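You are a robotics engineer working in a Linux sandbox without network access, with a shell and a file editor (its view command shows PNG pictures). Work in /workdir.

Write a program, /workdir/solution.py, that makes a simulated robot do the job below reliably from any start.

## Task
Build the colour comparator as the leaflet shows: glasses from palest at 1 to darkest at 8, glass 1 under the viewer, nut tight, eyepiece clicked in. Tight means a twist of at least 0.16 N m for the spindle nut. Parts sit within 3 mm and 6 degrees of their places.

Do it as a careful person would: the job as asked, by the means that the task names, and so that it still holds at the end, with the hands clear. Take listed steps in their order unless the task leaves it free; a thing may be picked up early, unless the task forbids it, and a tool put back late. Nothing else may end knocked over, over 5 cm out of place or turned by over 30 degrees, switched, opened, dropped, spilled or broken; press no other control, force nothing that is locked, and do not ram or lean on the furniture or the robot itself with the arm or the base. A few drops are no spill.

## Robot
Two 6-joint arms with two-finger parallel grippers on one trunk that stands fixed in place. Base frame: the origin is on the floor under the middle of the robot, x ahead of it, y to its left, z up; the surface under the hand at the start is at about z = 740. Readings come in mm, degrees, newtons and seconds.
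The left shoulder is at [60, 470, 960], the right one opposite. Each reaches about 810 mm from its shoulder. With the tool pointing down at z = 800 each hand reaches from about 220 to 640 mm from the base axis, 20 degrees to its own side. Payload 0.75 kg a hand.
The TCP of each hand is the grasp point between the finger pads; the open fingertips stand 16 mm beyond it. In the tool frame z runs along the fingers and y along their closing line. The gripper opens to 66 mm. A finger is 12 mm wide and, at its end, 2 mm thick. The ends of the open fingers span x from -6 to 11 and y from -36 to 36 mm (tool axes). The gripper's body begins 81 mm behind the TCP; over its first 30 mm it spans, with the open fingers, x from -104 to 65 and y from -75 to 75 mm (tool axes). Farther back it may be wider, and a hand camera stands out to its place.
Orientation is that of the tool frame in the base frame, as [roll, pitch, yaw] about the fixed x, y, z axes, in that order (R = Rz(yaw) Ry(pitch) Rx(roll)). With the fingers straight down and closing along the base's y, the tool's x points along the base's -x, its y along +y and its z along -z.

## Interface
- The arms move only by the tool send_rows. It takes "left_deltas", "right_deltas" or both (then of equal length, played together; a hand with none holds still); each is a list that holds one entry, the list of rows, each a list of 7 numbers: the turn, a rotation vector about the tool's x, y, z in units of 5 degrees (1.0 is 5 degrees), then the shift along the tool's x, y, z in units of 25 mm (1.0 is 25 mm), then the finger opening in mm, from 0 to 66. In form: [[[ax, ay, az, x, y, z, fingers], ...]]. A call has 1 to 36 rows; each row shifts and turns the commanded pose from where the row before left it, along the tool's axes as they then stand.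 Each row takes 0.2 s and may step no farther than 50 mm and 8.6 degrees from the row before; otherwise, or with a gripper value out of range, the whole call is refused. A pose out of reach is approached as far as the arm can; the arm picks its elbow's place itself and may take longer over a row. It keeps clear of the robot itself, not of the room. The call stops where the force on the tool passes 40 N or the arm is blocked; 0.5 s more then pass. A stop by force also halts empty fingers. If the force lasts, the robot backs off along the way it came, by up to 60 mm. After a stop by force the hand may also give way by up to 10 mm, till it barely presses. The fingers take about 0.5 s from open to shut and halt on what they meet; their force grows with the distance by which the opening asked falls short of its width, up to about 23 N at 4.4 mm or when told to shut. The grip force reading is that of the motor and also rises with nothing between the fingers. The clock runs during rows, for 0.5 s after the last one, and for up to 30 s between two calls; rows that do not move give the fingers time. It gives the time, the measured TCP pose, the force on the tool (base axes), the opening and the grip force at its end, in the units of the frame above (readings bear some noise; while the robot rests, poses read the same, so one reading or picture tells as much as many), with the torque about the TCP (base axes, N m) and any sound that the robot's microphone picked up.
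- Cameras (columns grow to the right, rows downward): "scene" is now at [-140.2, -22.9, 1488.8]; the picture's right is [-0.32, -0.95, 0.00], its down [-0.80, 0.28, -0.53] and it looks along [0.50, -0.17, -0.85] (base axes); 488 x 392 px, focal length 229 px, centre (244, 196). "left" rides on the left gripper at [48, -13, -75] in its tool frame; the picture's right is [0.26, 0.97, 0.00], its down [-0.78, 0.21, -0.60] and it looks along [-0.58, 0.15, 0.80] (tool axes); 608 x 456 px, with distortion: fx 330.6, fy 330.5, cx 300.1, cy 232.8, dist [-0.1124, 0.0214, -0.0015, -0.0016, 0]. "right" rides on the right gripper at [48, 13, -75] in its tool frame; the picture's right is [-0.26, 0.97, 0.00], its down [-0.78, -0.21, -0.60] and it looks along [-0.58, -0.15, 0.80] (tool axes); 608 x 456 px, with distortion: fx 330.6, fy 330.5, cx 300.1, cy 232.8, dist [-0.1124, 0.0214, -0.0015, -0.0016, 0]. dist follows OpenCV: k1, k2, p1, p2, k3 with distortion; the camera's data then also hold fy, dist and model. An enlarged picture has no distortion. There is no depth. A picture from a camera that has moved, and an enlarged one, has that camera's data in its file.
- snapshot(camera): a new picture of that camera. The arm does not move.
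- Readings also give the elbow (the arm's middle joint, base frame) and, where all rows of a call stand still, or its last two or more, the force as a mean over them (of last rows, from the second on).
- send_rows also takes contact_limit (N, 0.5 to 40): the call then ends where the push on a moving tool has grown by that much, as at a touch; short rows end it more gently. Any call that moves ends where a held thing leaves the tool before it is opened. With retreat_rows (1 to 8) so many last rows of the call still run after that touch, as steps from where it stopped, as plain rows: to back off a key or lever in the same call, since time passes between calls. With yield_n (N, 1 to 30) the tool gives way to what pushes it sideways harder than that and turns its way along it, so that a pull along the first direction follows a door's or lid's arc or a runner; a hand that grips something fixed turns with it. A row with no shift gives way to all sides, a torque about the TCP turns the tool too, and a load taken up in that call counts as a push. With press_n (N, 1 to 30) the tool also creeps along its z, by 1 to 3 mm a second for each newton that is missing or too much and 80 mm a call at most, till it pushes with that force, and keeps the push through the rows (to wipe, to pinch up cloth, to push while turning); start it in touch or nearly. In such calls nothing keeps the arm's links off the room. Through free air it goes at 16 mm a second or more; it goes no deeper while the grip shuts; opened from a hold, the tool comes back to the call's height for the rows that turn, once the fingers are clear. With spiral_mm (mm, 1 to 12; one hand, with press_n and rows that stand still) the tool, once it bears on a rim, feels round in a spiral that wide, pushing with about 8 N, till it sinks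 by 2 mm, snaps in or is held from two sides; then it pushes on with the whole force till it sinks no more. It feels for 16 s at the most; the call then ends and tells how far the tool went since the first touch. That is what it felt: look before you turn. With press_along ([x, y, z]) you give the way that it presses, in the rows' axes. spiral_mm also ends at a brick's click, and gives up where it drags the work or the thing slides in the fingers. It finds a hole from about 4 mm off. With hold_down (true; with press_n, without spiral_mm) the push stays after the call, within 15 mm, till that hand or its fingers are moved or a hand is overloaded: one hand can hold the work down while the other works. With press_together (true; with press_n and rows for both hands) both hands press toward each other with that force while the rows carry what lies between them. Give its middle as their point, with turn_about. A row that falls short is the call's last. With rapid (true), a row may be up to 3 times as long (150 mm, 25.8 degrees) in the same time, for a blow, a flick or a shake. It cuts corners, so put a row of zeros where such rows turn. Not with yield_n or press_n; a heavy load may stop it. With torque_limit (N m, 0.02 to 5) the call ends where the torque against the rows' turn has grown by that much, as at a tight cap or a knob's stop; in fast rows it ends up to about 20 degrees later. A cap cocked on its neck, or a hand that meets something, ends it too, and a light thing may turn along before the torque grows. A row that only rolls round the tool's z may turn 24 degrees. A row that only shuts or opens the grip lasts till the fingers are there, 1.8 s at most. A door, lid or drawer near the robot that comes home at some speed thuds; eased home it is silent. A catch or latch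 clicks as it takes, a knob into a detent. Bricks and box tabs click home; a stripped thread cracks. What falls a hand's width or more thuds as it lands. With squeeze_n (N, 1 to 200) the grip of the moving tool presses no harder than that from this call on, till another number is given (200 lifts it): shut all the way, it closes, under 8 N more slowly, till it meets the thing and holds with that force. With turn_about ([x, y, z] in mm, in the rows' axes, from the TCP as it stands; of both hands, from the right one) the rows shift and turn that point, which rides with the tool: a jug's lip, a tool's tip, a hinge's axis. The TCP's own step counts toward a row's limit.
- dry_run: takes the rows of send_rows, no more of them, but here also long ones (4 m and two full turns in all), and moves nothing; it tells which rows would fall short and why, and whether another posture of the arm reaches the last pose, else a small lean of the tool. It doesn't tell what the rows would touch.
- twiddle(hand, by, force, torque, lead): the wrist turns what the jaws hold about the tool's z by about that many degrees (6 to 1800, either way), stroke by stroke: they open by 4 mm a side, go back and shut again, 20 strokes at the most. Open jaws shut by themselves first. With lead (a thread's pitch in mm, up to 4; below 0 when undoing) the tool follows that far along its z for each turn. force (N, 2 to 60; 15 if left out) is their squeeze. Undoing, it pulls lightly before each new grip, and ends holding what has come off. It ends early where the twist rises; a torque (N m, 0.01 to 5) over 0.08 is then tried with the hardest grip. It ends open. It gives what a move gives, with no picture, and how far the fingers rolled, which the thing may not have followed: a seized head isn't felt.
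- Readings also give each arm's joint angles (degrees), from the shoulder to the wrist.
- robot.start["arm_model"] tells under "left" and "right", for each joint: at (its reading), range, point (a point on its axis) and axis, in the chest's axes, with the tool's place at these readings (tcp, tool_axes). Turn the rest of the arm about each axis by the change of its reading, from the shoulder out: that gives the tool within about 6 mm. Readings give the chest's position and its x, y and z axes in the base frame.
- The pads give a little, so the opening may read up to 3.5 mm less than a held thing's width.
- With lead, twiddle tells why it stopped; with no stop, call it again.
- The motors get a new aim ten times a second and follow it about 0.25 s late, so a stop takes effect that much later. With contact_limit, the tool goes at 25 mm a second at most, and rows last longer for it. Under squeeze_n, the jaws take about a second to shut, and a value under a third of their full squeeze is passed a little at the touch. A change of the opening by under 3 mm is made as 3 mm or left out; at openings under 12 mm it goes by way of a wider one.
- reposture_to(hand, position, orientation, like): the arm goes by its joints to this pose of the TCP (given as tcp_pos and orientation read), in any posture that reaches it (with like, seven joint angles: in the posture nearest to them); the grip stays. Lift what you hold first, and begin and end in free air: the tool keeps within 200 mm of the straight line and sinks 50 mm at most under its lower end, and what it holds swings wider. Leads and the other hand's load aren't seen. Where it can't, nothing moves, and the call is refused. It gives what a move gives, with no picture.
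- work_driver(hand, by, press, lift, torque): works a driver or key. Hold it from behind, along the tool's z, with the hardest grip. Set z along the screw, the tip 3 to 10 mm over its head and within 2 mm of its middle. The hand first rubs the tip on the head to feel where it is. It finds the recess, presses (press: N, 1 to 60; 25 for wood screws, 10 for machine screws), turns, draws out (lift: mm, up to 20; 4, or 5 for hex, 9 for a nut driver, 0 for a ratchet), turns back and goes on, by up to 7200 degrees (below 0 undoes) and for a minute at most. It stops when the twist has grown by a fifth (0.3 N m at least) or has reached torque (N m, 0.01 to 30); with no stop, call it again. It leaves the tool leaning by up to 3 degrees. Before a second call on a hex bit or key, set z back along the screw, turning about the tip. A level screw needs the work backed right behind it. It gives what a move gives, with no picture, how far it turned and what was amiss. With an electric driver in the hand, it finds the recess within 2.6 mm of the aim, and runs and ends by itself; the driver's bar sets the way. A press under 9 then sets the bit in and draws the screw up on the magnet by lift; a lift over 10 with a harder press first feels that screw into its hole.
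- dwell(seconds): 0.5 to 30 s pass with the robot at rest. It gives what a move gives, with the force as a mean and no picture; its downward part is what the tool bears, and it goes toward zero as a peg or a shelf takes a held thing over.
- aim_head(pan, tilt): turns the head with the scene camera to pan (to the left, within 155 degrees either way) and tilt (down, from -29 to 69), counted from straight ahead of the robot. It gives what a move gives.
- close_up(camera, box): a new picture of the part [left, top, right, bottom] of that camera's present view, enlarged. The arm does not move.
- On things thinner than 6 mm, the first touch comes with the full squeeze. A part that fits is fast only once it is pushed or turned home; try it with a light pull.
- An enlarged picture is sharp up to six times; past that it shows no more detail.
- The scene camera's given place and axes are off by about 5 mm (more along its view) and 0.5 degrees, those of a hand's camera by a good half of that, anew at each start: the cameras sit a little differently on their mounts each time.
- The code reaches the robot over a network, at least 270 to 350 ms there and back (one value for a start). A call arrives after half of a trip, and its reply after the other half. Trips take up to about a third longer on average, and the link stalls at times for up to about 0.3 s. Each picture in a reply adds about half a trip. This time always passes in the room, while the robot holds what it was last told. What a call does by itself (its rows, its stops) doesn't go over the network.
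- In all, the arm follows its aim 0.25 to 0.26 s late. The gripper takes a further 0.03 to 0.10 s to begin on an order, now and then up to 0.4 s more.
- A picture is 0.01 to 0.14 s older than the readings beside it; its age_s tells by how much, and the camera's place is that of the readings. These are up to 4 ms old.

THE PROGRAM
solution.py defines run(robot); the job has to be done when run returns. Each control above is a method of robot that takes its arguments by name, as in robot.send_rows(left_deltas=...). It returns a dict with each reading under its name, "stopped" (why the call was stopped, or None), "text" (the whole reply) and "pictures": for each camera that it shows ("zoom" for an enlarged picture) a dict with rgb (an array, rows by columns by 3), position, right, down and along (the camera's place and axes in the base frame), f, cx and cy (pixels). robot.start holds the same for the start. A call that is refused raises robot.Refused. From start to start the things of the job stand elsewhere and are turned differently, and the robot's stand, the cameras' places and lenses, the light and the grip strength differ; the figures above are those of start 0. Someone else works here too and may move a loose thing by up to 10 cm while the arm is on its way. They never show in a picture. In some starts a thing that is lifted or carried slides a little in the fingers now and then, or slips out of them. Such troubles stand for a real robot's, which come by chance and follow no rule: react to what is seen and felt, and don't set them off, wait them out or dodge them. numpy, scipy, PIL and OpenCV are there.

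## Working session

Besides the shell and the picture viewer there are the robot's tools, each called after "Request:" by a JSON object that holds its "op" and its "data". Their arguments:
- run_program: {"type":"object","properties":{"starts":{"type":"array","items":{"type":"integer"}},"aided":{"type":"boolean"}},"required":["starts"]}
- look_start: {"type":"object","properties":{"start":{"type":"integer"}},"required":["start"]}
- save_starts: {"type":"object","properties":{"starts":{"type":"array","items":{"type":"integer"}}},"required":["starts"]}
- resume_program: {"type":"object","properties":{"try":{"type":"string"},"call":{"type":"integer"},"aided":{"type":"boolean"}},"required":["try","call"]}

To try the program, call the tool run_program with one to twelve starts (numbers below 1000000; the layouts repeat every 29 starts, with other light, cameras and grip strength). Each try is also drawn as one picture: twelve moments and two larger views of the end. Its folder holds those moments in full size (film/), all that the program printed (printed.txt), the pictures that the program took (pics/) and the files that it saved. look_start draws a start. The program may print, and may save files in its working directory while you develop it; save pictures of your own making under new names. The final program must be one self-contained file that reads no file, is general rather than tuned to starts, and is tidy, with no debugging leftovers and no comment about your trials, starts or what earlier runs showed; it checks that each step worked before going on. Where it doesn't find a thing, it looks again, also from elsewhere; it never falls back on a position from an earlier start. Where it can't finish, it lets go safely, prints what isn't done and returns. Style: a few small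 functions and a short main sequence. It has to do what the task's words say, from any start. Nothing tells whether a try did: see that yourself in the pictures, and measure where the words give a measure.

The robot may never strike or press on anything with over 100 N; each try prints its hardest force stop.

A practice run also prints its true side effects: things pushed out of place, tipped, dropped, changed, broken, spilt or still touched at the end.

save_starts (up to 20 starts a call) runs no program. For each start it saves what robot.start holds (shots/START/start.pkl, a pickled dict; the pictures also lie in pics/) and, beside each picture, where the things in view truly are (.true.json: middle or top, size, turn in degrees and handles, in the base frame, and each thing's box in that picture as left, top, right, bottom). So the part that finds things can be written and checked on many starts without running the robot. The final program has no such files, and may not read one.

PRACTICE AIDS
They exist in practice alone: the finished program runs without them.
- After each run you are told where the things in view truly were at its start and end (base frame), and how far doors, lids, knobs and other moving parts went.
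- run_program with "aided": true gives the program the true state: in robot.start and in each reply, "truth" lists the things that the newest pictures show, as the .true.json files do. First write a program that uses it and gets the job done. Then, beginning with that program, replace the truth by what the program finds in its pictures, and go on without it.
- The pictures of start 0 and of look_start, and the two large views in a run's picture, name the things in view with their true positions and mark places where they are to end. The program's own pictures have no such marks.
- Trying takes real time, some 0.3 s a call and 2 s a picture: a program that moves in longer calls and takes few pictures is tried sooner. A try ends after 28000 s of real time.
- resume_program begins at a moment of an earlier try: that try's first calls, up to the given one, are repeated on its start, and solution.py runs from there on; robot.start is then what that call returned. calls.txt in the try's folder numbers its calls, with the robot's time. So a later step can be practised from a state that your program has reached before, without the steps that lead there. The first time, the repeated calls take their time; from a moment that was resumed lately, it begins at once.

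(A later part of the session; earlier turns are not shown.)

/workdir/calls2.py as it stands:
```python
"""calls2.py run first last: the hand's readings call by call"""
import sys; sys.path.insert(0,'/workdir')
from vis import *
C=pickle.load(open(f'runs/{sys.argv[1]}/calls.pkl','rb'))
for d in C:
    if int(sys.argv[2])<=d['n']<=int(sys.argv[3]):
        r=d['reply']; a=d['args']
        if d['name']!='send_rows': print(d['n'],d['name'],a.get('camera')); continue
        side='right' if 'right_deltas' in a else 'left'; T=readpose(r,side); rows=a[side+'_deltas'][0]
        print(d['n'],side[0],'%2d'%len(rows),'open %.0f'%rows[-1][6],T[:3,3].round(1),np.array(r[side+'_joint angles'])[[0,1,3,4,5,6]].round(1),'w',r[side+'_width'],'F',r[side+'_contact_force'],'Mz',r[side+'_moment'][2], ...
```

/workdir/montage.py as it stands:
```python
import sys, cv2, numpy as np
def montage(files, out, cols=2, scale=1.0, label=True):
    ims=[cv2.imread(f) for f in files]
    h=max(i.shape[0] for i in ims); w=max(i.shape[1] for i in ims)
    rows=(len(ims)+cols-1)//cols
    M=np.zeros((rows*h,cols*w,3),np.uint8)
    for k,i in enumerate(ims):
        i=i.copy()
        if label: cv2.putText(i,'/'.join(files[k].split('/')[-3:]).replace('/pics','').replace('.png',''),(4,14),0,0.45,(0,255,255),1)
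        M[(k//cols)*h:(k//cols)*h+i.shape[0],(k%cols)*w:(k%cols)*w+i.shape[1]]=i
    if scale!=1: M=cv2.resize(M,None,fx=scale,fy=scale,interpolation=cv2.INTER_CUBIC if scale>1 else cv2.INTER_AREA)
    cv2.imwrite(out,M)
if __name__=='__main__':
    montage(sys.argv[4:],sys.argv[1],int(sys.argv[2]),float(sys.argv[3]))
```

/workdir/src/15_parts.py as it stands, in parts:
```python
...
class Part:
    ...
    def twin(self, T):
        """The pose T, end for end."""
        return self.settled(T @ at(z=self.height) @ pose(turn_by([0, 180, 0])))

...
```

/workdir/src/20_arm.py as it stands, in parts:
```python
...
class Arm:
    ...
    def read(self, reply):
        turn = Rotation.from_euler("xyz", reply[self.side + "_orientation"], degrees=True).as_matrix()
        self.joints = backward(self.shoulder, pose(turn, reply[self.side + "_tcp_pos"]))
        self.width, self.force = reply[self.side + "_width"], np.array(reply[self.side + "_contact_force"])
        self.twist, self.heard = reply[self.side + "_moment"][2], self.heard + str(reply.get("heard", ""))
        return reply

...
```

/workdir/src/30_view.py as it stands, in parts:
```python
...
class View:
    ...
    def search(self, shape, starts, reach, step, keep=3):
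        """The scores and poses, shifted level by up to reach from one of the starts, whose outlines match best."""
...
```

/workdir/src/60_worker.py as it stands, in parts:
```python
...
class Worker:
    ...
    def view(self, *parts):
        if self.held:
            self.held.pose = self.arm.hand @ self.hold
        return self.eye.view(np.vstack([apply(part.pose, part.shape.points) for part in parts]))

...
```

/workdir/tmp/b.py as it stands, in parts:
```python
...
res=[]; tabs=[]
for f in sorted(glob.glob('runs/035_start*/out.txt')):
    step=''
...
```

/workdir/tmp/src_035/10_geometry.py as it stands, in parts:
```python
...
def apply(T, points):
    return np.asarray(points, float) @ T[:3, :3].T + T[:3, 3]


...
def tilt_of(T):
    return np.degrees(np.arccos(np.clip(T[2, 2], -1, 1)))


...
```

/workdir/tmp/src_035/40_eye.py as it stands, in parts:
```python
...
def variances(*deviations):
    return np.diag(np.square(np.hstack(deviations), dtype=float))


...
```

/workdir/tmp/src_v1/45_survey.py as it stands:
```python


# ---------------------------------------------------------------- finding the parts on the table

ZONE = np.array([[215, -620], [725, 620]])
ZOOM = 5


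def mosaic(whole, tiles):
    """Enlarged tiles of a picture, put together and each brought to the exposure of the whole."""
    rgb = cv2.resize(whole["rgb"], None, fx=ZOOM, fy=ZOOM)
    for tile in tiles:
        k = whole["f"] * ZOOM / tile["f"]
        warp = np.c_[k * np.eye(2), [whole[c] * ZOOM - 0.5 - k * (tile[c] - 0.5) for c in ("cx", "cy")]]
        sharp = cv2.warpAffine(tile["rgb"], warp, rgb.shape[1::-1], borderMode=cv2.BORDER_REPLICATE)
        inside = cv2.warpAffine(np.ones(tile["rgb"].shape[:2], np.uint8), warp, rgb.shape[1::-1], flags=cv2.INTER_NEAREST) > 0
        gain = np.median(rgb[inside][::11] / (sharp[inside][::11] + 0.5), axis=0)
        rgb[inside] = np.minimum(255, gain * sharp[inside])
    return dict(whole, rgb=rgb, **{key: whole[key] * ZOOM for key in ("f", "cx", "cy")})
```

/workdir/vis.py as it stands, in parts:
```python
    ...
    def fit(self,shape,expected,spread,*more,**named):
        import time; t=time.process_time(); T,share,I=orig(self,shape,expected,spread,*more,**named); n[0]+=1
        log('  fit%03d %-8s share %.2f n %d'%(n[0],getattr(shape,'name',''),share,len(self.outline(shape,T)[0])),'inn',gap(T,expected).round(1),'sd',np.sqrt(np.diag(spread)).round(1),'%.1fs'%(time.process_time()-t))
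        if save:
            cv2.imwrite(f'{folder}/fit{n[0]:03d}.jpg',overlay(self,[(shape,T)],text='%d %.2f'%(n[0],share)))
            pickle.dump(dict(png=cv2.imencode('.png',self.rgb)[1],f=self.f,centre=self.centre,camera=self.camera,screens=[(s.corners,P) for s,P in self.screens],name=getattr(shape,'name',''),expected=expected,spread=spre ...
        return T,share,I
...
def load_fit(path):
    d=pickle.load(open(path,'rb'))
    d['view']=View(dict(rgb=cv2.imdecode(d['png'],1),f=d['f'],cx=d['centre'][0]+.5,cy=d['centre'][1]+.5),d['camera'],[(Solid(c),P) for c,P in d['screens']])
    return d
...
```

```bash
cd /workdir && R=runs/037_start14; python montage.py tmp/m1.jpg 4 0.6 $R/fit001.jpg $R/fit002.jpg $R/fit004.jpg $R/fit006.jpg $R/fit008.jpg $R/fit010.jpg $R/fit011.jpg $R/fit013.jpg $R/fit017.jpg $R/fit019.jpg $R/fit021.jpg $R/fit023.jpg; python -c "
from PIL import Image; print(Image.open('/workdir/tmp/m1.jpg').size, Image.open('/workdir/runs/037_start14/fit001.jpg').size)"; cat src/30_view.py src/20_arm.py
```

```text
(1459, 817) (608, 454)

# ---------------------------------------------------------------- fitting shapes to pictures

FOUND = 0.52  # the share of a part's outline that has to lie on edges


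def camera_pose(picture):
    axes = np.array([picture["right"], picture["down"], picture["along"]]).T
    return pose(Rotation.from_matrix(axes).as_matrix(), picture["position"])


class View:
    """An undistorted picture, the pose of its camera and the bodies that may hide things in it."""

    def __init__(self, picture, camera, screens=()):
        self.rgb, self.f = picture["rgb"], picture["f"]
        self.centre = np.array([picture["cx"], picture["cy"]]) - 0.5
        self.size = np.array(self.rgb.shape[1::-1])
        self.camera, self.screens = camera, list(screens)
        self.tone = cv2.GaussianBlur(np.sqrt(self.rgb.astype(np.float32) + 4), (0, 0), 0.8)
        self.fields = {}

    def pixels(self, points):
        local = apply(inverse(self.camera), points)
        return self.f * local[..., :2] / np.maximum(local[..., 2:], 1) + self.centre

    def on_plane(self, pixels, z):
        rays = np.c_[(np.atleast_2d(pixels) - self.centre) / self.f, np.ones(len(np.atleast_2d(pixels)))]
        rays, eye = rays @ self.camera[:3, :3].T, self.camera[:3, 3]
        return eye + rays * (z - eye[2]) / rays[:, 2:]

    def scale(self, T):
        """Pixels to the millimetre at that place."""
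        return self.f / max(20, apply(inverse(self.camera), T[:3, 3])[2])

    def shows(self, points):
        pixels = self.pixels(points)
        seen = np.all((pixels > 3) & (pixels < self.size - 4), axis=1)
        for solid, T in self.screens:
            back = inverse(T)
            if seen.any():
                seen[seen] = ~solid.hides(apply(back, points[seen]), apply(back, self.camera[:3, 3]), 0.7)
        return seen

    def outline(self, shape, T):
        """The part's edge points that should show: their places, pixels and normals in the picture."""
        points, ways = shape.outline(apply(inverse(T), self.camera[:3, 3]))
        points, ways = apply(T, points), ways @ T[:3, :3].T
        seen = self.shows(points)
        points, ways = points[seen], ways[seen]
        pixels = self.pixels(points)
        along = unit(self.pixels(points + 0.01 * ways) - pixels)
        return points, pixels, along[:, ::-1] * [1, -1]

    def field(self, shrink):
        """Each pixel's edge direction as a doubled angle, of length 1 at any clear edge."""
        if shrink not in self.fields:
            small = cv2.resize(self.tone, None, fx=1 / shrink, fy=1 / shrink, interpolation=cv2.INTER_AREA)
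            dx, dy = (cv2.Sobel(small, -1, i, 1 - i) / 8 for i in (1, 0))
            xx, yy, xy = (cv2.GaussianBlur((a * b).sum(2), (0, 0), 0.8) for a, b in ((dx, dx), (dy, dy), (dx, dy)))
            self.fields[shrink] = np.dstack([xx - yy, 2 * xy]) / (xx + yy + 0.06)[..., None]
        return self.fields[shrink]

    def search(self, shape, starts, reach, step, keep=3):
        """The scores and poses, shifted level by up to reach from one of the starts, whose outlines match best."""
        line = np.arange(-(reach // step), reach // step + 1) * step
        shifts = np.array([(x, y, 0) for x in line for y in line if np.hypot(x, y) <= reach + 1e-6])
        shrink = max(1, round(step * self.scale(starts[0]) / 1.5))
        field, found = self.field(shrink), []
        for T in starts:
            points, _, normals = self.outline(shape, T)
            if len(points) < 12:
                continue
            some = np.linspace(0, len(points) - 1, min(len(points), 130)).astype(int)
            doubled = np.c_[normals[some, 0] ** 2 - normals[some, 1] ** 2, 2 * normals[some].prod(1)]
            spots = ((self.pixels(points[some] + shifts[:, None]) + 0.5) / shrink - 0.5).astype(np.float32)
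            scores = np.einsum("knc,nc->k", cv2.remap(field, spots, None, cv2.INTER_LINEAR), doubled) / len(some)
            for _ in range(keep):
                best = scores.argmax()
                found.append((scores[best], at(*shifts[best]) @ T))
                scores[norm(shifts - shifts[best], axis=1) < 2.1 * step] = -1
        return sorted(found, key=lambda item: -item[0])[:keep]

    def edges(self, pixels, normals, reach):
        """How far along each normal the likeliest edge lies, and whether there is one."""
        steps = np.arange(-reach - 2, reach + 2.01, 0.5)
        spots = pixels[:, None] + steps[:, None] * normals[:, None]
        aside = normals[:, None, ::-1] * [1, -1]
        profile = sum(cv2.remap(self.tone, (spots + k * aside).astype(np.float32), None, cv2.INTER_CUBIC,
                                borderMode=cv2.BORDER_REPLICATE) for k in (-1.5, 0, 1.5)) / 3
        slope = norm(profile[:, 2:] - profile[:, :-2], axis=2)
        before, here, after = slope[:, :-2], slope[:, 1:-1], slope[:, 2:]
        steps = steps[2:-2]
        peaks = (here >= before) & (here > after) & (here > 0.09) & (here > 0.12 * here.max(1, keepdims=True))
        worth = peaks * np.sqrt(here) * np.exp(-0.5 * (steps / (0.6 * reach)) ** 2)
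        best = np.arange(len(pixels)), worth.argmax(1)
        bend = np.minimum(before[best] - 2 * here[best] + after[best], -1e-6)
        return steps[best[1]] + 0.25 * (before[best] - after[best]) / bend, worth.max(1) > 0

    def refine(self, shape, T, expected, spread, reach):
        """Pulls the outline onto the picture's edges; spread is the covariance about the expected pose.

        Gives the pose, the share of the outline that lies on edges, and the picture's information matrix."""
        stiffness, scale = np.linalg.inv(spread), self.scale(T)
        finest = max(1.5, 0.3 * scale)
        share, information = 0, np.zeros((6, 6))
        for span in np.geomspace(max(reach * scale, finest), finest, 5).tolist() + [finest]:
            points, pixels, normals = self.outline(shape, T)
            if len(points) < 12:
                return T, 0, np.zeros((6, 6))
            offsets, found = self.edges(pixels, normals, span)
            pull = np.stack([np.sum((self.pixels(points + 0.01 * axis) - pixels) * normals, 1) * 100
                             for axis in np.eye(3)], 1)
            J = np.c_[pull, np.radians(np.cross(points - T[:3, 3], pull))]
            step, drift = np.zeros(6), gap(expected, T)
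            for _ in range(5):
                weights = found / (1 + ((offsets - J @ step) / (0.3 * span)) ** 2) / (0.5 * span + 0.5) ** 2
                information = (J.T * weights) @ J
                step = np.linalg.solve(information + stiffness, (J.T * weights) @ offsets + stiffness @ drift)
            T, share = nudged(T, step), np.mean(found & (np.abs(offsets - J @ step) < 0.55 * finest))
        return T, share, information

    def fit(self, shape, expected, spread):
        """Searches round the expected pose, as far as the spread allows; gives what refine() gives for the best match."""
        deviation = np.sqrt(np.diag(spread))
        reach = 1.5 + 3 * deviation[:2].max()
        step = np.clip(reach / 7, 0.8, 3)
        blur = deviation[2:] * np.r_[0.5, np.radians(norm(shape.points, axis=1).mean()) * np.array([0.7, 0.7, 1.5])]
        draws = np.random.default_rng(0).multivariate_normal(np.zeros(6), spread, min(80, int(np.prod(1 + 2 * blur / step))))
        starts = [expected] + [nudged(expected, draw * [0, 0, 1, 1, 1, 1]) for draw in draws[1:]]
        tries = [self.refine(shape, T, expected, spread, 1.5 * step)
                 for _, T in self.search(shape, starts, reach, step, 3 + len(starts) // 12)]

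        def merit(found):
            change = gap(found[0], expected)
            return found[1] - 0.01 * change @ np.linalg.solve(spread, change)

        return max(tries, key=merit, default=(expected, 0, np.zeros((6, 6))))

    def whiteness(self, points):
        return np.median(cv2.remap(self.rgb, self.pixels(points)[None].astype(np.float32), None, 0).min(2)) / 255



# ---------------------------------------------------------------- the arms

DOWN = np.diag([-1.0, 1, -1])
AXES = np.eye(3)[[2, 1, 1, 2, 1, 2]]
LINKS = np.array([[0, 0, 0], [59.55, 0, 300], [0, 0, 0], [0, 0, 300], [0, 0, 0], [0, 0, 199.75]])
JOINT_RANGE = np.array([[-150, -60, 30, -110, 15, -165], [150, 66, 165, 110, 120, 165]])
SAG = np.array([0, -0.29, -0.06, 0, 0, 0])
FRICTION = np.array([0.09, 0.95, 0.3, 0.12, 0.12, 0.12])
STIFFNESS = np.array([np.inf, 3.5, 5, np.inf, np.inf, np.inf])


def forward(shoulder, joints):
    R, place = np.eye(3), np.array(shoulder, float)
    for axis, angle, link in zip(AXES, joints, LINKS):
        R = R @ turn_by(axis * angle)
        place = place + R @ link
    return pose(R, place)


def backward(shoulder, T):
    """The joint angles for one hand pose or for many; out of reach, the arm comes out all but stretched."""
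    x, y, z = np.moveaxis(T[..., :3, 3] - LINKS[5, 2] * T[..., :3, 2] - shoulder, -1, 0)
    upper, fore, crank = norm(LINKS[1]), LINKS[3, 2], np.arctan2(LINKS[1, 0], LINKS[1, 2])
    bend = np.arccos(np.clip((x * x + y * y + z * z - upper ** 2 - fore ** 2) / (2 * upper * fore), -1, 0.98))
    lift = np.arctan2(np.hypot(x, y), z) - np.arctan2(fore * np.sin(bend), upper + fore * np.cos(bend))
    angles = np.stack([np.arctan2(y, x), lift + bend], -1)
    R = Rotation.from_euler("ZY", angles.reshape(-1, 2)).inv().as_matrix().reshape(*x.shape, 3, 3) @ T[..., :3, :3]
    wrist = np.arctan2(R[..., 1, 2], R[..., 0, 2]), np.arccos(R[..., 2, 2].clip(-1, 1)), np.arctan2(R[..., 2, 1], -R[..., 2, 0])
    return np.degrees(np.stack([np.arctan2(y, x), lift - crank, bend + crank, *wrist], -1))


def lead(joints, way):
    """How far the command has to be ahead of the joints for them to slide that way, or to rest where way is 0."""
    upper, fore = np.radians([joints[1], joints[1] + joints[2]])
    reach = LINKS[1, 0] * np.cos(upper) + LINKS[1, 2] * np.sin(upper) + LINKS[3, 2] * np.sin(fore)
    return (SAG + way * FRICTION) * [1, reach / 450, 1, 1, 1, 1]


class Trouble(Exception):
    """Something is not as it was expected."""


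class Arm:
    """One arm, moved by its true pose: it allows for the joints' friction and for their errors of reading."""

    def __init__(self, robot, side):
        self.robot, self.side = robot, side
        model = robot.start["arm_model"][side]
        self.shoulder = np.array(model["point"][1]) + robot.start["chest position"]
        self.opening, self.offsets, self.heard = 66, np.zeros(6), ""
        self.read(robot.start)
        self.aim, self.way = self.joints, np.zeros(6)

    def read(self, reply):
        turn = Rotation.from_euler("xyz", reply[self.side + "_orientation"], degrees=True).as_matrix()
        self.joints = backward(self.shoulder, pose(turn, reply[self.side + "_tcp_pos"]))
        self.width, self.force = reply[self.side + "_width"], np.array(reply[self.side + "_contact_force"])
        self.twist, self.heard = reply[self.side + "_moment"][2], self.heard + str(reply.get("heard", ""))
        return reply

    @property
    def hand(self):
        return forward(self.shoulder, self.joints + self.offsets)

    def strain(self, T):
        """How awkward hand poses are for the arm; infinite where they are out of its reach."""
        joints = backward(self.shoulder, T)
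        room = np.minimum(joints - JOINT_RANGE[0], JOINT_RANGE[1] - joints)
        cost = np.maximum(0, 1 - room / [10, 10, 25, 30, 20, 90]) ** 2 @ [1, 1, 2.5, 1, 1.5, 1]
        return np.where(room.min(-1) > 0, cost + np.abs(joints[..., 5]) / 1000, np.inf)

    def off_body(self, points):
        return points[:, 0].min() > 165 and norm(points[:, :2] - self.shoulder[:2], axis=1).min() > 140

    def send(self, aims, **options):
        """Plays joint aims as rows; gives the last reply."""
        aims = self.spaced(aims)
        for first in range(0, len(aims), 36):
            poses = [forward(self.shoulder, aim) for aim in [self.aim, *aims[first:first + 36]]]
            steps = [inverse(a) @ b for a, b in zip(poses, poses[1:])]
            rows = [[*(turn_of(step) / 5).tolist(), *(step[:3, 3] / 25).tolist(), self.opening] for step in steps]
            try:
                reply = self.read(self.robot.send_rows(**{self.side + "_deltas": [rows]}, **options))
            except self.robot.Refused as refusal:
                raise Trouble(refusal) from refusal
            self.aim = aims[first:first + 36][-1]
            if reply["stopped"]:
                self.aim, self.way = self.joints, np.zeros(6)
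                if "torque" not in reply["stopped"]:
                    raise Trouble(reply["stopped"])
                break
        return reply

    def follow(self, path, rest=0, gain=1.0):
        """Goes through true joint angles, each joint aimed ahead by its friction, and then rests for some rows.

        Of what the joints miss at the end, the share gain is made up for in later moves."""
        path, aims = np.array([self.joints, *(np.array(path) - self.offsets)]), []
        idle = np.ptp(path, axis=0) < [1e-6, 1e-6, 1e-6, -1, -1, -1]
        for here, there in zip(path, path[1:]):
            way = np.where(np.abs(there - here) > 0.02, np.sign(there - here), self.way) * ~idle
            if way[1] != self.way[1]:
                aims.append(here + lead(here, way))
            aims.append(there + lead(there, way))
            self.way = way
        self.send(aims + aims[-1:] * rest)
        self.aim = self.aim + gain * np.clip(self.joints + lead(self.joints, self.way) - self.aim, -2, 2)

    def spaced(self, aims):
        """The same aims, with more between those that are too far apart for a row."""
        rows = []
        for a, b in zip([self.aim, *aims], aims):
            step = gap(forward(self.shoulder, b), forward(self.shoulder, a))
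            rows += list(np.linspace(a, b, 2 + int(max(norm(step[:3]) / 45, norm(step[3:]) / 8, abs(b - a)[5] / 8)))[1:])
        return rows

    def line(self, start, goal, stride):
        """Joint angles along a straight line; the hand turns as the joints would take it."""
        a, b = backward(self.shoulder, start), backward(self.shoulder, goal)
        count = 1 + int(max(norm(goal[:3, 3] - start[:3, 3]) / stride, np.abs(b - a).max() / 7.5))
        return [backward(self.shoulder, pose(forward(self.shoulder, a + share * (b - a))[:3, :3],
                                             start[:3, 3] + share * (goal - start)[:3, 3]))
                for share in np.arange(1, count + 1) / count]

    def move(self, *goals, stride=36, rest=1, gain=1.0):
        legs = zip([self.hand, *goals], goals)
        self.follow([joints for a, b in legs for joints in self.line(a, b, stride)], rest, gain)

    def lower(self, goal, heights):
        """Comes down on the goal by these heights. The shoulder never turns back, and the wrist does the fine aiming."""
        final, weights = backward(self.shoulder, goal), np.array([10, 10, 10, 1, 1, 1])
        for height in heights:
            joints, drop = self.joints + self.offsets, self.hand[2, 3] - goal[2, 3] - height
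            if drop < 0.7:
                continue
            joints = np.where((np.abs(final - joints) > [0.25, 999, 0.35, 999, 999, 999]) & (height > 4), final, joints)
            J = weights[:, None] * slopes(lambda q: forward(self.shoulder, q), joints) * [0, 1, 0, 1, 1, 1]
            step = np.linalg.lstsq(J, weights * gap(at(z=height) @ goal, forward(self.shoulder, joints)), rcond=None)[0]
            self.follow([joints + step], gain=0.5)
            log("     lower", height, gap(self.hand, at(z=height) @ goal), self.force)

    def wiggle(self, radius):
        """Takes the fingertips round a small circle with the wrist alone."""
        J = slopes(lambda q: forward(self.shoulder, q), self.joints + self.offsets)[:2, 3:5]
        circle = [radius * np.array([np.cos(a), np.sin(a)]) for a in np.radians(np.arange(0, 361, 40))]
        self.send([self.aim + np.r_[0, 0, 0, np.linalg.lstsq(J, spot, rcond=0.2)[0], 0] for spot in circle] + [self.aim])

    def roll_to(self, angle, **options):
        """Turns the last joint alone; tells whether it went all the way."""
        return not self.send([np.r_[self.aim[:5], angle]], **options)["stopped"]

    def cinch(self):
        """Twists on in small steps and lets up again; tells whether the twist got well beyond what the nut needs."""
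        twists = []
        while len(twists) < 9 and min(twists[-2:], default=0) < 0.27:
            self.roll_to(self.aim[5] + 2.5)
            twists.append(self.twist)
        log("  cinch", np.round(twists, 2))
        self.roll_to(self.joints[5])
        return np.mean(sorted(twists)[-2:]) > 0.23

    def bear(self, newtons):
        """Bears straight down with about that force, or lets up."""
        wrist = slopes(lambda q: forward(self.shoulder, q) @ at(*-LINKS[5]), self.joints)[:3]
        tip = slopes(lambda q: forward(self.shoulder, q), self.joints + self.offsets)[:3]
        self.aim = self.aim + (self.joints - np.degrees(self.force @ wrist) / 1000 / STIFFNESS - self.aim) * [0, 1, 1, 0, 0, 0]
        self.way = np.array([0, 1, 1, 0, 0, 0]) * (newtons > 0)
        load = lead(self.joints, self.way) - np.degrees(newtons * tip[2]) / 1000 / STIFFNESS
        self.send(list(np.linspace(self.aim, self.joints + load, 3 + newtons // 6)[1:]))

    def grip(self, opening):
        self.opening = float(opening)
        self.send([self.aim])
```

View /workdir/tmp/m1.jpg

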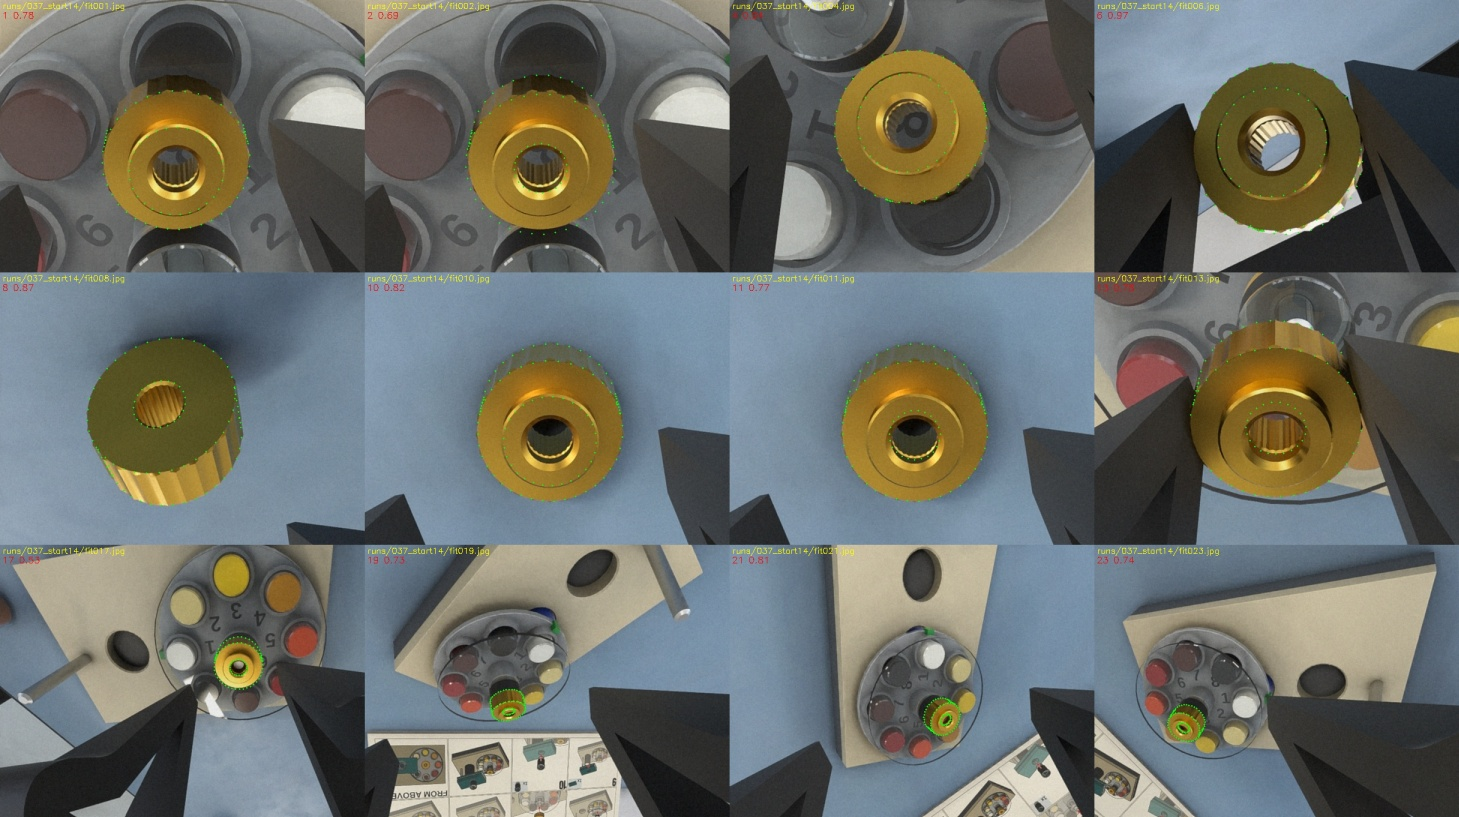

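```bash
cd /workdir && R=runs/037_start14; python calls2.py 037_start14 664 676 | cut -c1-230; python montage.py tmp/m1.jpg 4 0.6 $R/fit009.jpg $R/fit066.jpg $R/fit067.jpg $R/fit069.jpg $R/fit071.jpg $R/fit072.jpg $R/fit073.jpg $R/fit075.jpg; cat src/45_survey.py; cat vis.py | head -80
```

```text
664 r 35 open 39 [ 386.2 -239.3  867.4] [ 53.6  27.4 100.5 -40.8  74.9 109.5] w 38.8 F [7.7, 9.4, -3.9] Mz -0.15   
665 r  6 open 39 [ 388.  -237.4  802.6] [ 53.7  36.  100.8 -43.   68.3 115.7] w 38.8 F [-6.4, -8.1, 4.3] Mz -0.14   
666 close_up right
667 r  1 open 39 [ 387.5 -239.4  793.4] [ 53.7  36.9 101.5 -43.8  67.  116.8] w 38.8 F [1.9, 2.7, 3.3] Mz -0.13   
668 r  1 open 39 [ 386.3 -241.4  781.9] [ 53.7  38.4 101.6 -44.3  66.1 117.8] w 38.8 F [-2.5, -3.0, 4.9] Mz -0.16   
669 r  1 open 39 [ 386.9 -240.6  772.9] [ 53.7  39.6 101.6 -44.8  64.8 119.2] w 38.8 F [-1.7, -2.7, 3.3] Mz -0.18   
670 r  1 open 39 [ 386.9 -242.   767.2] [ 53.7  40.5 101.6 -45.3  64.5 119.4] w 38.8 F [-3.5, -5.3, 5.4] Mz -0.18   
671 r  1 open 39 [ 387.1 -240.7  765.6] [ 53.7  40.6 101.6 -45.3  64.  119.6] w 38.8 F [-2.4, -3.3, 4.2] Mz -0.04   
672 r  1 open 0 [ 387.2 -240.6  765.4] [ 53.7  40.6 101.6 -45.3  63.9 119.7] w 26.8 F [-0.8, -2.2, 6.3] Mz -0.14   
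673 r  7 open 0 [ 385.6 -241.   861.1] [ 53.7  27.6 101.8 -41.5  73.4 110.3] w 0.0 F [2.6, 4.7, 1.0] Mz -0.1 stopped in row 7 (right hand): the held thing left the tool;  
674 r  2 open 0 [ 385.7 -240.8  862.1] [ 53.7  27.6 101.6 -41.5  73.5 110.2] w 0.0 F [-4.5, -6.8, -1.3] Mz 0.17   
675 r  1 open 12 [ 386.1 -240.3  862.5] [ 53.7  27.6 101.5 -41.5  73.6 110.2] w 12.0 F [-2.0, -2.7, -1.4] Mz 0.08   
676 r  5 open 12 [ 386.2 -239.4  894.1] [ 53.8  24.1 100.  -40.6  77.3 106.8] w 12.0 F [-0.7, -0.9, -7.0] Mz 0.17   


# ---------------------------------------------------------------- finding the parts on the table

ZOOM, PITCH = 5, 2.5
ZONE = np.stack(np.meshgrid(np.arange(225, 730, PITCH), np.arange(-625, 626, PITCH), TABLE, indexing="ij"), -1)[:, :, 0]

# By part, in the order of search: its colour as a multiple of the table's, and the height and size of that patch.
LOOKS = {"base": ((1.71, 1.35, 1.01), 34, 45), "wheel": ((1.2, 1.01, 0.88), 6, 30), "viewer": ((0.6, 0.89, 0.78), 24, 20),
         "cell": ((1.08, 0.63, 0.38), 30, 11), "shield": ((0.33, 0.29, 0.27), 35, 16), "cover": ((0.72, 0.66, 0.61), 10, 8),
         "eyepiece": ((0.43, 0.37, 0.32), 25, 9), "nut": ((1.57, 1.04, 0.33), 13, 8), "filter": ((0.45, 0.56, 1.04), 11, 8),
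         "white": ((1.98, 1.64, 1.38), 12, 4), "cream": ((1.95, 1.51, 0.9), 12, 4), "yellow": ((1.91, 1.38, 0.26), 12, 4),
         "gold": ((1.57, 0.92, 0.28), 12, 4), "orange": ((1.71, 0.55, 0.29), 12, 4), "red": ((1.23, 0.34, 0.3), 12, 4),
         "brown": ((0.68, 0.38, 0.31), 12, 4), "black": ((0.42, 0.35, 0.31), 12, 4)}


def mosaic(whole, tiles):
    """Enlarged tiles of a picture, put together and each brought to the exposure of the whole."""
    rgb = cv2.resize(whole["rgb"], None, fx=ZOOM, fy=ZOOM)
    for tile in tiles:
        k = whole["f"] * ZOOM / tile["f"]
        warp = np.c_[k * np.eye(2), [whole[c] * ZOOM - 0.5 - k * (tile[c] - 0.5) for c in ("cx", "cy")]]
        sharp = cv2.warpAffine(tile["rgb"], warp, rgb.shape[1::-1], borderMode=cv2.BORDER_REPLICATE)
        inside = cv2.warpAffine(np.ones(tile["rgb"].shape[:2], np.uint8), warp, rgb.shape[1::-1], flags=cv2.INTER_NEAREST) > 0
        gain = np.median(rgb[inside][::11] / (sharp[inside][::11] + 0.5), axis=0)
        rgb[inside] = np.minimum(255, gain * sharp[inside])
    return dict(whole, rgb=rgb, **{key: whole[key] * ZOOM for key in ("f", "cx", "cy")})


def overview(robot):
    """A sharp picture of the whole table from the head."""
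    whole = robot.snapshot(camera="scene")["pictures"]["scene"]
    size = np.array(whole["rgb"].shape[1::-1])
    tile, pixels = size // ZOOM, View(whole, camera_pose(whole)).pixels(ZONE[::10, ::10] + [0, 0, 20]).reshape(-1, 2)
    low, high = (pixels.min(0) - 4).clip(0, size), (pixels.max(0) + 4).clip(0, size)
    starts = [np.linspace(a, b - side, 1 + int((b - a) / side)).round() for a, b, side in zip(low, high, tile)]
    boxes = [np.r_[corner, corner + tile].astype(int).tolist() for corner in itertools.product(*starts)]
    return mosaic(whole, [robot.close_up(camera="scene", box=box)["pictures"]["zoom"] for box in boxes])


class Survey:
    """A view of the table, in which loose parts are sought by their colours and then told by their edges."""

    def __init__(self, view, bodies):
        self.view, self.free = view, np.ones(view.rgb.shape[:2], np.float32)
        self.rule_out(bodies)
        spots = view.pixels(ZONE[::3, ::3]).astype(np.float32)
        self.table = np.median(cv2.remap(view.rgb, spots, None, 0)[cv2.remap(self.free, spots, None, 0) > 0], axis=0)
        self.free[self.off_table()] = 0

    def off_table(self):
        """What lies round the table, and the wide things that reach over it from the picture's border."""
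        tint = np.log((cv2.resize(self.view.rgb, None, fx=0.25, fy=0.25, interpolation=cv2.INTER_AREA) + 10.0) / (self.table + 10))
        foreign = ((tint.std(2) > 0.075) | (tint.mean(2) < -0.35)).astype(np.uint8)
        foreign = cv2.morphologyEx(foreign, cv2.MORPH_CLOSE, np.ones((3, 3)))
        kernel = np.ones((int(25 * self.view.scale(at(*self.view.on_plane(self.view.size / 2, TABLE)[0]))) | 1,) * 2)
        labels = cv2.connectedComponents(cv2.erode(foreign, kernel))[1]
        outer = np.isin(labels, np.r_[labels[[0, -1]].ravel(), labels[:, [0, -1]].ravel()]) & (labels > 0)
        top = max(cv2.findContours(1 - foreign, cv2.RETR_EXTERNAL, cv2.CHAIN_APPROX_SIMPLE)[0], key=cv2.contourArea)
        outer = cv2.dilate(outer.astype(np.uint8), kernel) | cv2.fillConvexPoly(np.ones_like(foreign), cv2.convexHull(top), 0)
        return cv2.resize(outer, self.view.size.tolist()) > 0

    def table_outline(self):
        top = max(cv2.findContours((~self.off_table()).astype(np.uint8), cv2.RETR_EXTERNAL, cv2.CHAIN_APPROX_SIMPLE)[0], key=cv2.contourArea)
        return self.view.on_plane(cv2.approxPolyDP(top, 5, True)[:, 0], TABLE)[:, :2].astype(np.float32)

    def rule_out(self, bodies):
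        self.view.screens += bodies
        for solid, T in bodies:
            pixels = self.view.pixels(apply(T, solid.corners)).clip(-9999, 9999).round().astype(np.int32)
            cv2.fillConvexPoly(self.free, cv2.convexHull(pixels), 0)

    def hunches(self, name, height):
        """The places on the table where a patch of the part's colour shows at that height, and how clearly."""
        colour, _, size = LOOKS[name]
        spots = self.view.pixels(ZONE + [0, 0, height]).astype(np.float32)
        misfit = np.log((cv2.remap(self.view.rgb, spots, None, cv2.INTER_LINEAR) / self.table + 0.3) / np.add(colour, 0.3))
        like = np.exp(-misfit.mean(2) ** 2 / 0.08 - misfit.var(2) / 0.004) * cv2.remap(self.free, spots, None, 0)
        like = cv2.GaussianBlur(like, (0, 0), 0.7 * size / PITCH) - 0.6 * cv2.blur(like, (int(8 * size / PITCH),) * 2)
        for _ in range(12):
            best = np.unravel_index(like.argmax(), like.shape)
            if like[best] > 0.15:
                yield like[best], ZONE[best]
            cv2.circle(like, np.array(best[::-1]).tolist(), int((12 + 2 * size) / PITCH), 0, -1)

    def match(self, part, stances):
        """The merit and the pose of the best fit of the part in one of these stances, also turned end for end."""
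        _, height, size = LOOKS[part.name]
        step, patches, rough = 1.2 + size / 15, [apply(T, [0, 0, height]) for T in stances], []
        for clarity, spot in self.hunches(part.name, patches[0][2] - TABLE):
            starts = [at(*(spot - patch)[:2]) @ T for T, patch in zip(stances, patches)]
            rough += [(score + 0.3 * clarity, clarity, T) for score, T in self.view.search(part.shape, starts, 8 + size, step, 2)]
        found = [(0, None)]
        for _, clarity, T in sorted(rough, key=lambda item: -item[0])[:3]:
            middle = at(*part.middle(T))
            for twin in [T, middle @ at(yaw=180) @ inverse(middle) @ T][:len(stances)]:
                fit, share, _ = self.view.refine(part.shape, twin, twin, variances(8, 8, 0.2, 0.3, 0.3, 10), 2 * step)
                sharpness = sum(score for score, _ in self.view.search(part.shape, [fit], 0, 1, 1))
                found.append(((share + sharpness + 0.5 * clarity) / 2.5, fit))
                log("      ", part.name, "%.2f %.2f %.2f" % (share, sharpness, clarity), fit[:3, 3], round(tilt_of(fit)), round(yaw_of(fit)))
        return max(found, key=lambda item: item[0])

    def find(self, part, floor=TABLE, least=FOUND):
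        """The part's pose on that floor, upright or fallen over, or None."""
        yaws = {"base": range(0, 360, 6), "viewer": range(0, 360, 8), "wheel": range(0, 45, 5)}.get(part.name, [0])
        merit, T = self.match(part, [part.resting(yaw, 0, floor) for yaw in yaws])
        for tilt, yaws in [(88, range(0, 360, 15))] * (part.span < 25) + [(180, [0])] * (part.name == "eyepiece"):
            if merit < 0.72:
                rival, fallen = self.match(part, [part.resting(yaw, tilt, floor) for yaw in yaws])
                merit, T = (rival, fallen) if rival > merit + 0.03 else (merit, T)
        log("   find", part.name, floor, round(merit, 2))
        return T if merit > least else None

    def place(self, parts, least=FOUND):
        """Gives their poses to those of the parts that are found on the table; gives the others."""
        missing = []
        for part in sorted(parts, key=lambda part: list(LOOKS).index(part.name)):
            T = self.find(part, TABLE, least)
            if T is None:
                missing.append(part)
            else:
                part.found_at(T, TABLE)
                self.rule_out(part.bodies())
        return missing


def disturbed(before, after, parts):
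    """Whether the place of any of these parts looks different in two views from the same camera pose."""
    change = np.log(after.tone / before.tone)
    change = np.abs(change - np.median(change, axis=(0, 1))).max(2)
    spots = [after.pixels(apply(part.pose, part.shape.points))[None].astype(np.float32) for part in parts]
    log("  glance", [(part.name, round(float(x), 3)) for part, pixels in zip(parts, spots) if (x := np.percentile(cv2.remap(change, pixels, None, 0), 75)) > 0.025])
    return any(np.percentile(cv2.remap(change, pixels, None, 0), 75) > 0.05 for pixels in spots)


def tabbed_cup(view, wheel):
    """The number of the cup, from 0, beside which the green tab shows, or None."""
    patch = list(itertools.product(range(15, 23), range(-4, 5), [0]))
    spots = view.pixels([apply(wheel @ cup, patch) for cup in CUPS]).astype(np.float32)
    red, green, blue = np.moveaxis(cv2.remap(view.rgb, spots, None, 0).astype(float), -1, 0)
    counts = np.sum(green > 1.3 * np.maximum(red, blue) + 5, axis=1)
    log("  tab", counts)
    return counts.argmax() if counts.max() > 4 + 3 * np.sort(counts)[-2] else None


def turned_over(view, part):
    """Whether a part whose ends differ shows the other way round in a close view; the cell is told by its white cap."""
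    def likeness(T):
        T, share, _ = view.fit(part.shape, T, variances(5, 5, 1.5, 1, 1, 3))
        return view.whiteness(apply(T, [[0, 0, z] for z in range(70, 74)]) + [0, 0, 16]) if part.name == "cell" else share

    doubtful = part.name in ("nut", "eyepiece") or part.name == "cell" and tilt_of(part.pose) > 45
    return doubtful and not part.mounted and likeness(part.twin(part.pose)) > max(FOUND, likeness(part.pose) + 0.08)
"""dev: load the src parts into one namespace + drawing helpers"""
import glob,pickle,sys,os
_ns=globals()
for _f in sorted(glob.glob('/workdir/src/*.py')): exec(compile(open(_f).read(),_f,'exec'),_ns)
np.set_printoptions(precision=2,suppress=True,linewidth=170)
def undist(p):
    if 'dist' not in p: return p
    K=np.array([[p['f'],0,p['cx']-.5],[0,p['fy'],p['cy']-.5],[0,0,1]]); K2=K.copy(); K2[1,1]=p['f']
    q=dict(p,rgb=cv2.undistort(p['rgb'],K,np.array(p['dist'],float),None,K2)); del q['dist']; return q
def overlay(view,items,img=None,scale=1,text=''):
    if img is None: img=cv2.resize(view.rgb[:,:,::-1],None,fx=scale,fy=scale,interpolation=cv2.INTER_CUBIC)
    for k,(shape,T) in enumerate(items):
        _,px,_=view.outline(shape,T)
        for u in px: cv2.circle(img,tuple(int(round(v)) for v in (u+.5)*scale-.5),1,[(0,255,0),(255,0,255),(0,255,255)][k%3],-1)
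    if text: cv2.putText(img,text,(3,30),0,.5,(0,0,255),1)
    return img
def grid(ims,cols,fn='/workdir/tmp/m.png',scale=1):
    h=max(i.shape[0] for i in ims); w=max(i.shape[1] for i in ims); rows=(len(ims)+cols-1)//cols
    M=np.zeros((rows*h,cols*w,3),np.uint8)
    for k,i in enumerate(ims): M[(k//cols)*h:(k//cols)*h+i.shape[0],(k%cols)*w:(k%cols)*w+i.shape[1]]=i
    if scale!=1: M=cv2.resize(M,None,fx=scale,fy=scale,interpolation=cv2.INTER_AREA)
    cv2.imwrite(fn,M)
def readpose(r,h): return pose(Rotation.from_euler('xyz',r[h+'_orientation'],degrees=True).as_matrix(), r[h+'_tcp_pos'])
NAMES={'comparator base':'base','daylight filter':'filter','colour wheel':'wheel','wheel cover':'cover','sample cell':'cell','light shield':'shield','prism viewer':'viewer','spindle nut':'nut','eyepiece':'eyepiece'}
def short(n): return NAMES.get(n, n.split()[0] if 'glass' in n else None)
def true_pose(t,part):
    if abs(t['tilt'])>45: return at(*t['centre'],t['yaw']+180)@pose(turn_by([0,t['tilt'],0]))@at(z=-part.height/2)
    return at(*t['centre'][:2],t['foot_top_z'][0],t['yaw'])
def trace_fits(folder='.',save=True,log=print):
    """logs every View.fit, saves an overlay and the data for replays"""
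    orig=View.fit; n=[0]
    def fit(self,shape,expected,spread,*more,**named):
        import time; t=time.process_time(); T,share,I=orig(self,shape,expected,spread,*more,**named); n[0]+=1
        log('  fit%03d %-8s share %.2f n %d'%(n[0],getattr(shape,'name',''),share,len(self.outline(shape,T)[0])),'inn',gap(T,expected).round(1),'sd',np.sqrt(np.diag(spread)).round(1),'%.1fs'%(time.process_time()-t))
        if save:
            cv2.imwrite(f'{folder}/fit{n[0]:03d}.jpg',overlay(self,[(shape,T)],text='%d %.2f'%(n[0],share)))
            pickle.dump(dict(png=cv2.imencode('.png',self.rgb)[1],f=self.f,centre=self.centre,camera=self.camera,screens=[(s.corners,P) for s,P in self.screens],name=getattr(shape,'name',''),expected=expected,spread=spread,T=T,share=share),open(f'{folder}/fit{n[0]:03d}.pkl','wb'))
        return T,share,I
    View.fit=fit
def load_fit(path):
    d=pickle.load(open(path,'rb'))
    d['view']=View(dict(rgb=cv2.imdecode(d['png'],1),f=d['f'],cx=d['centre'][0]+.5,cy=d['centre'][1]+.5),d['camera'],[(Solid(c),P) for c,P in d['screens']])
    return d
_ki=Kit.__init__
def _named(P):
    _ki(P)
    for n,p in P.items(): p.shape.name=n
Kit.__init__=_named; make_parts=Kit

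_out=[None]
def log(*a):
    if _out[0] is None: _out[0]=open('out.txt','w')
    print(*a,file=_out[0],flush=True)
```

View /workdir/tmp/m1.jpg

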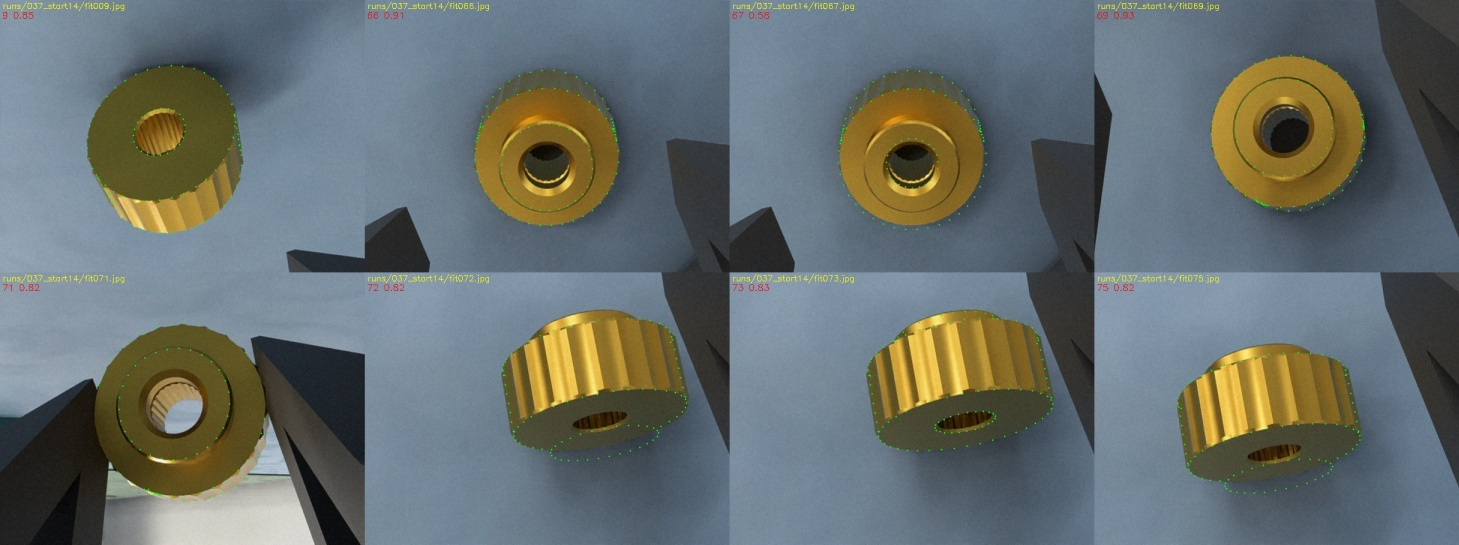

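```bash
cd /workdir && cat > tmp/a.py <<'EOF'
from vis import *
import glob
K=Kit()
def measures(view,part,T):
    F,share,_=view.fit(part.shape,T,variances(5,5,1.5,1,1,3))
    return [share]+[sum(s for s,_ in view.search(part.shape,[F],0,st,1)) for st in (0.25,0.5,0.8)]
items=[]
for n,ok in [(2,False),(4,True),(8,True),(11,False),(67,False),(69,True),(73,True),(76,True)]:
    items.append(('runs/037_start14/fit%03d.pkl'%n,ok))
for run in sorted(glob.glob('runs/035_start*')):
    txt=open(run+'/out.txt').read().splitlines()
    for name in ('nut','eyepiece'):
        got=[l for l in txt if l.startswith('  fit') and l.split()[1]==name and 'sd [4' in l.replace('[ ','[') or l.startswith('  fit') and l.split()[1]==name and 'sd [5' in l.replace('[ ','[')]
        for l in got[:2]: items.append((run+'/'+l.split()[0]+'.pkl',True))
for path,ok in items:
    try: d=load_fit(path)
    except Exception as e: continue
    part=K[d['name']]; T=d['expected']; part.floor=min(apply(T,part.corners)[:,2])
    if part.floor>815: continue
    if not ok: T=part.twin(T)
    a=np.array(measures(d['view'],part,T)); b=np.array(measures(d['view'],part,part.twin(T)))
    print(path[5:],d['name'],round(tilt_of(T)),a,b,a-b)
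EOF
python - < tmp/a.py
```

```text
037_start14/fit002.pkl nut 180 [0.78 0.8  0.8  0.78] [0.69 0.51 0.72 0.75] [0.1  0.28 0.08 0.03]
037_start14/fit004.pkl nut 180 [0.94 0.81 0.81 0.8 ] [0.59 0.37 0.63 0.73] [0.34 0.44 0.18 0.07]
037_start14/fit008.pkl nut 88 [0.87 0.77 0.84 0.86] [0.72 0.63 0.66 0.72] [0.15 0.14 0.18 0.14]
037_start14/fit011.pkl nut 180 [0.82 0.71 0.82 0.83] [0.77 0.69 0.85 0.88] [ 0.04  0.03 -0.03 -0.05]
037_start14/fit067.pkl nut 180 [0.91 0.73 0.84 0.84] [0.58 0.5  0.81 0.85] [ 0.33  0.23  0.03 -0.01]
037_start14/fit069.pkl nut 180 [0.93 0.85 0.88 0.9 ] [0.85 0.81 0.89 0.91] [ 0.08  0.03 -0.01 -0.01]
037_start14/fit073.pkl nut 88 [0.83 0.73 0.75 0.74] [0.82 0.54 0.56 0.57] [0.02 0.19 0.19 0.17]
037_start14/fit076.pkl nut 88 [0.73 0.71 0.73 0.72] [0.82 0.51 0.55 0.57] [-0.09  0.2   0.18  0.15]
035_start11/fit086.pkl nut 0 [0.84 0.71 0.84 0.86] [0.6  0.56 0.59 0.62] [0.24 0.15 0.25 0.25]
035_start11/fit088.pkl nut 0 [0.88 0.69 0.83 0.86] [0.61 0.58 0.6  0.62] [0.28 0.11 0.24 0.25]
035_start11/fit114.pkl eyepiece 88 [0.7  0.71 0.79 0.8 ] [0.35 0.26 0.3  0.4 ] [0.35 0.45 0.49 0.41]
035_start11/fit117.pkl eyepiece 88 [0.74 0.73 0.77 0.75] [0.27 0.29 0.34 0.44] [0.48 0.44 0.43 0.32]
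035_start12/fit080.pkl nut 0 [0.84 0.68 0.83 0.85] [0.78 0.56 0.58 0.61] [0.06 0.12 0.25 0.25]
035_start13/fit017.pkl nut 0 [0.91 0.76 0.85 0.87] [0.65 0.58 0.6  0.63] [0.27 0.18 0.25 0.25]
035_start13/fit098.pkl nut 0 [0.89 0.79 0.87 0.9 ] [0.58 0.59 0.61 0.66] [0.31 0.2  0.26 0.24]
035_start13/fit022.pkl eyepiece 88 [0.62 0.51 0.56 0.56] [0.35 0.25 0.26 0.26] [0.27 0.26 0.29 0.3 ]
035_start13/fit128.pkl eyepiece 88 [0.69 0.71 0.77 0.76] [0.45 0.25 0.3  0.37] [0.25 0.46 0.47 0.39]
035_start14/fit096.pkl nut 0 [0.83 0.76 0.86 0.88] [0.72 0.58 0.6  0.63] [0.11 0.18 0.26 0.25]
035_start14/fit097.pkl nut 0 [0.7  0.67 0.85 0.87] [0.93 0.77 0.8  0.81] [-0.23 -0.09  0.05  0.07]
035_start15/fit116.pkl nut 0 [0.82 0.73 0.85 0.87] [0.56 0.57 0.6  0.62] [0.26 0.16 0.25 0.25]
035_start15/fit118.pkl nut 0 [0.87 0.7  0.84 0.87] [0.58 0.58 0.6  0.63] [0.29 0.12 0.23 0.24]
035_start15/fit146.pkl eyepiece 88 [0.77 0.68 0.68 0.65] [0.29 0.16 0.24 0.31] [0.48 0.52 0.44 0.35]
035_start15/fit149.pkl eyepiece 0 [0.65 0.77 0.82 0.84] [0.32 0.26 0.4  0.6 ] [0.34 0.51 0.42 0.24]
035_start4/fit091.pkl nut 0 [0.82 0.74 0.84 0.86] [0.63 0.56 0.59 0.62] [0.19 0.18 0.25 0.24]
035_start4/fit118.pkl eyepiece 0 [0.78 0.8  0.86 0.88] [0.44 0.23 0.49 0.58] [0.34 0.57 0.37 0.3 ]
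035_start6/fit016.pkl nut 0 [0.88 0.73 0.85 0.87] [0.59 0.56 0.59 0.61] [0.3  0.17 0.26 0.25]
035_start6/fit084.pkl nut 0 [0.87 0.69 0.82 0.85] [0.6  0.55 0.58 0.6 ] [0.27 0.14 0.24 0.24]
035_start6/fit110.pkl eyepiece 88 [0.65 0.75 0.79 0.78] [0.27 0.21 0.23 0.36] [0.38 0.54 0.57 0.41]
035_start6/fit113.pkl eyepiece 0 [0.77 0.81 0.88 0.9 ] [0.33 0.24 0.55 0.64] [0.44 0.57 0.33 0.25]
035_start7/fit088.pkl nut 0 [0.83 0.77 0.86 0.88] [0.59 0.55 0.61 0.63] [0.24 0.22 0.25 0.25]
035_start7/fit115.pkl eyepiece 88 [0.6  0.73 0.78 0.76] [0.34 0.27 0.31 0.4 ] [0.26 0.46 0.47 0.37]
035_start7/fit117.pkl eyepiece 88 [0.69 0.8  0.88 0.89] [0.25 0.17 0.4  0.58] [0.44 0.63 0.48 0.31]
035_start9/fit016.pkl nut 0 [0.84 0.74 0.86 0.88] [0.55 0.58 0.6  0.62] [0.29 0.17 0.26 0.25]
035_start9/fit100.pkl nut 0 [0.89 0.78 0.86 0.88] [0.62 0.59 0.6  0.62] [0.28 0.19 0.26 0.25]
035_start9/fit127.pkl eyepiece 88 [ 0. -0.  0.  0.] [ 0.  0. -0.  0.] [ 0. -0.  0.  0.]
035_start9/fit128.pkl eyepiece 88 [0.66 0.83 0.89 0.89] [0.32 0.19 0.31 0.36] [0.33 0.64 0.58 0.53]
```

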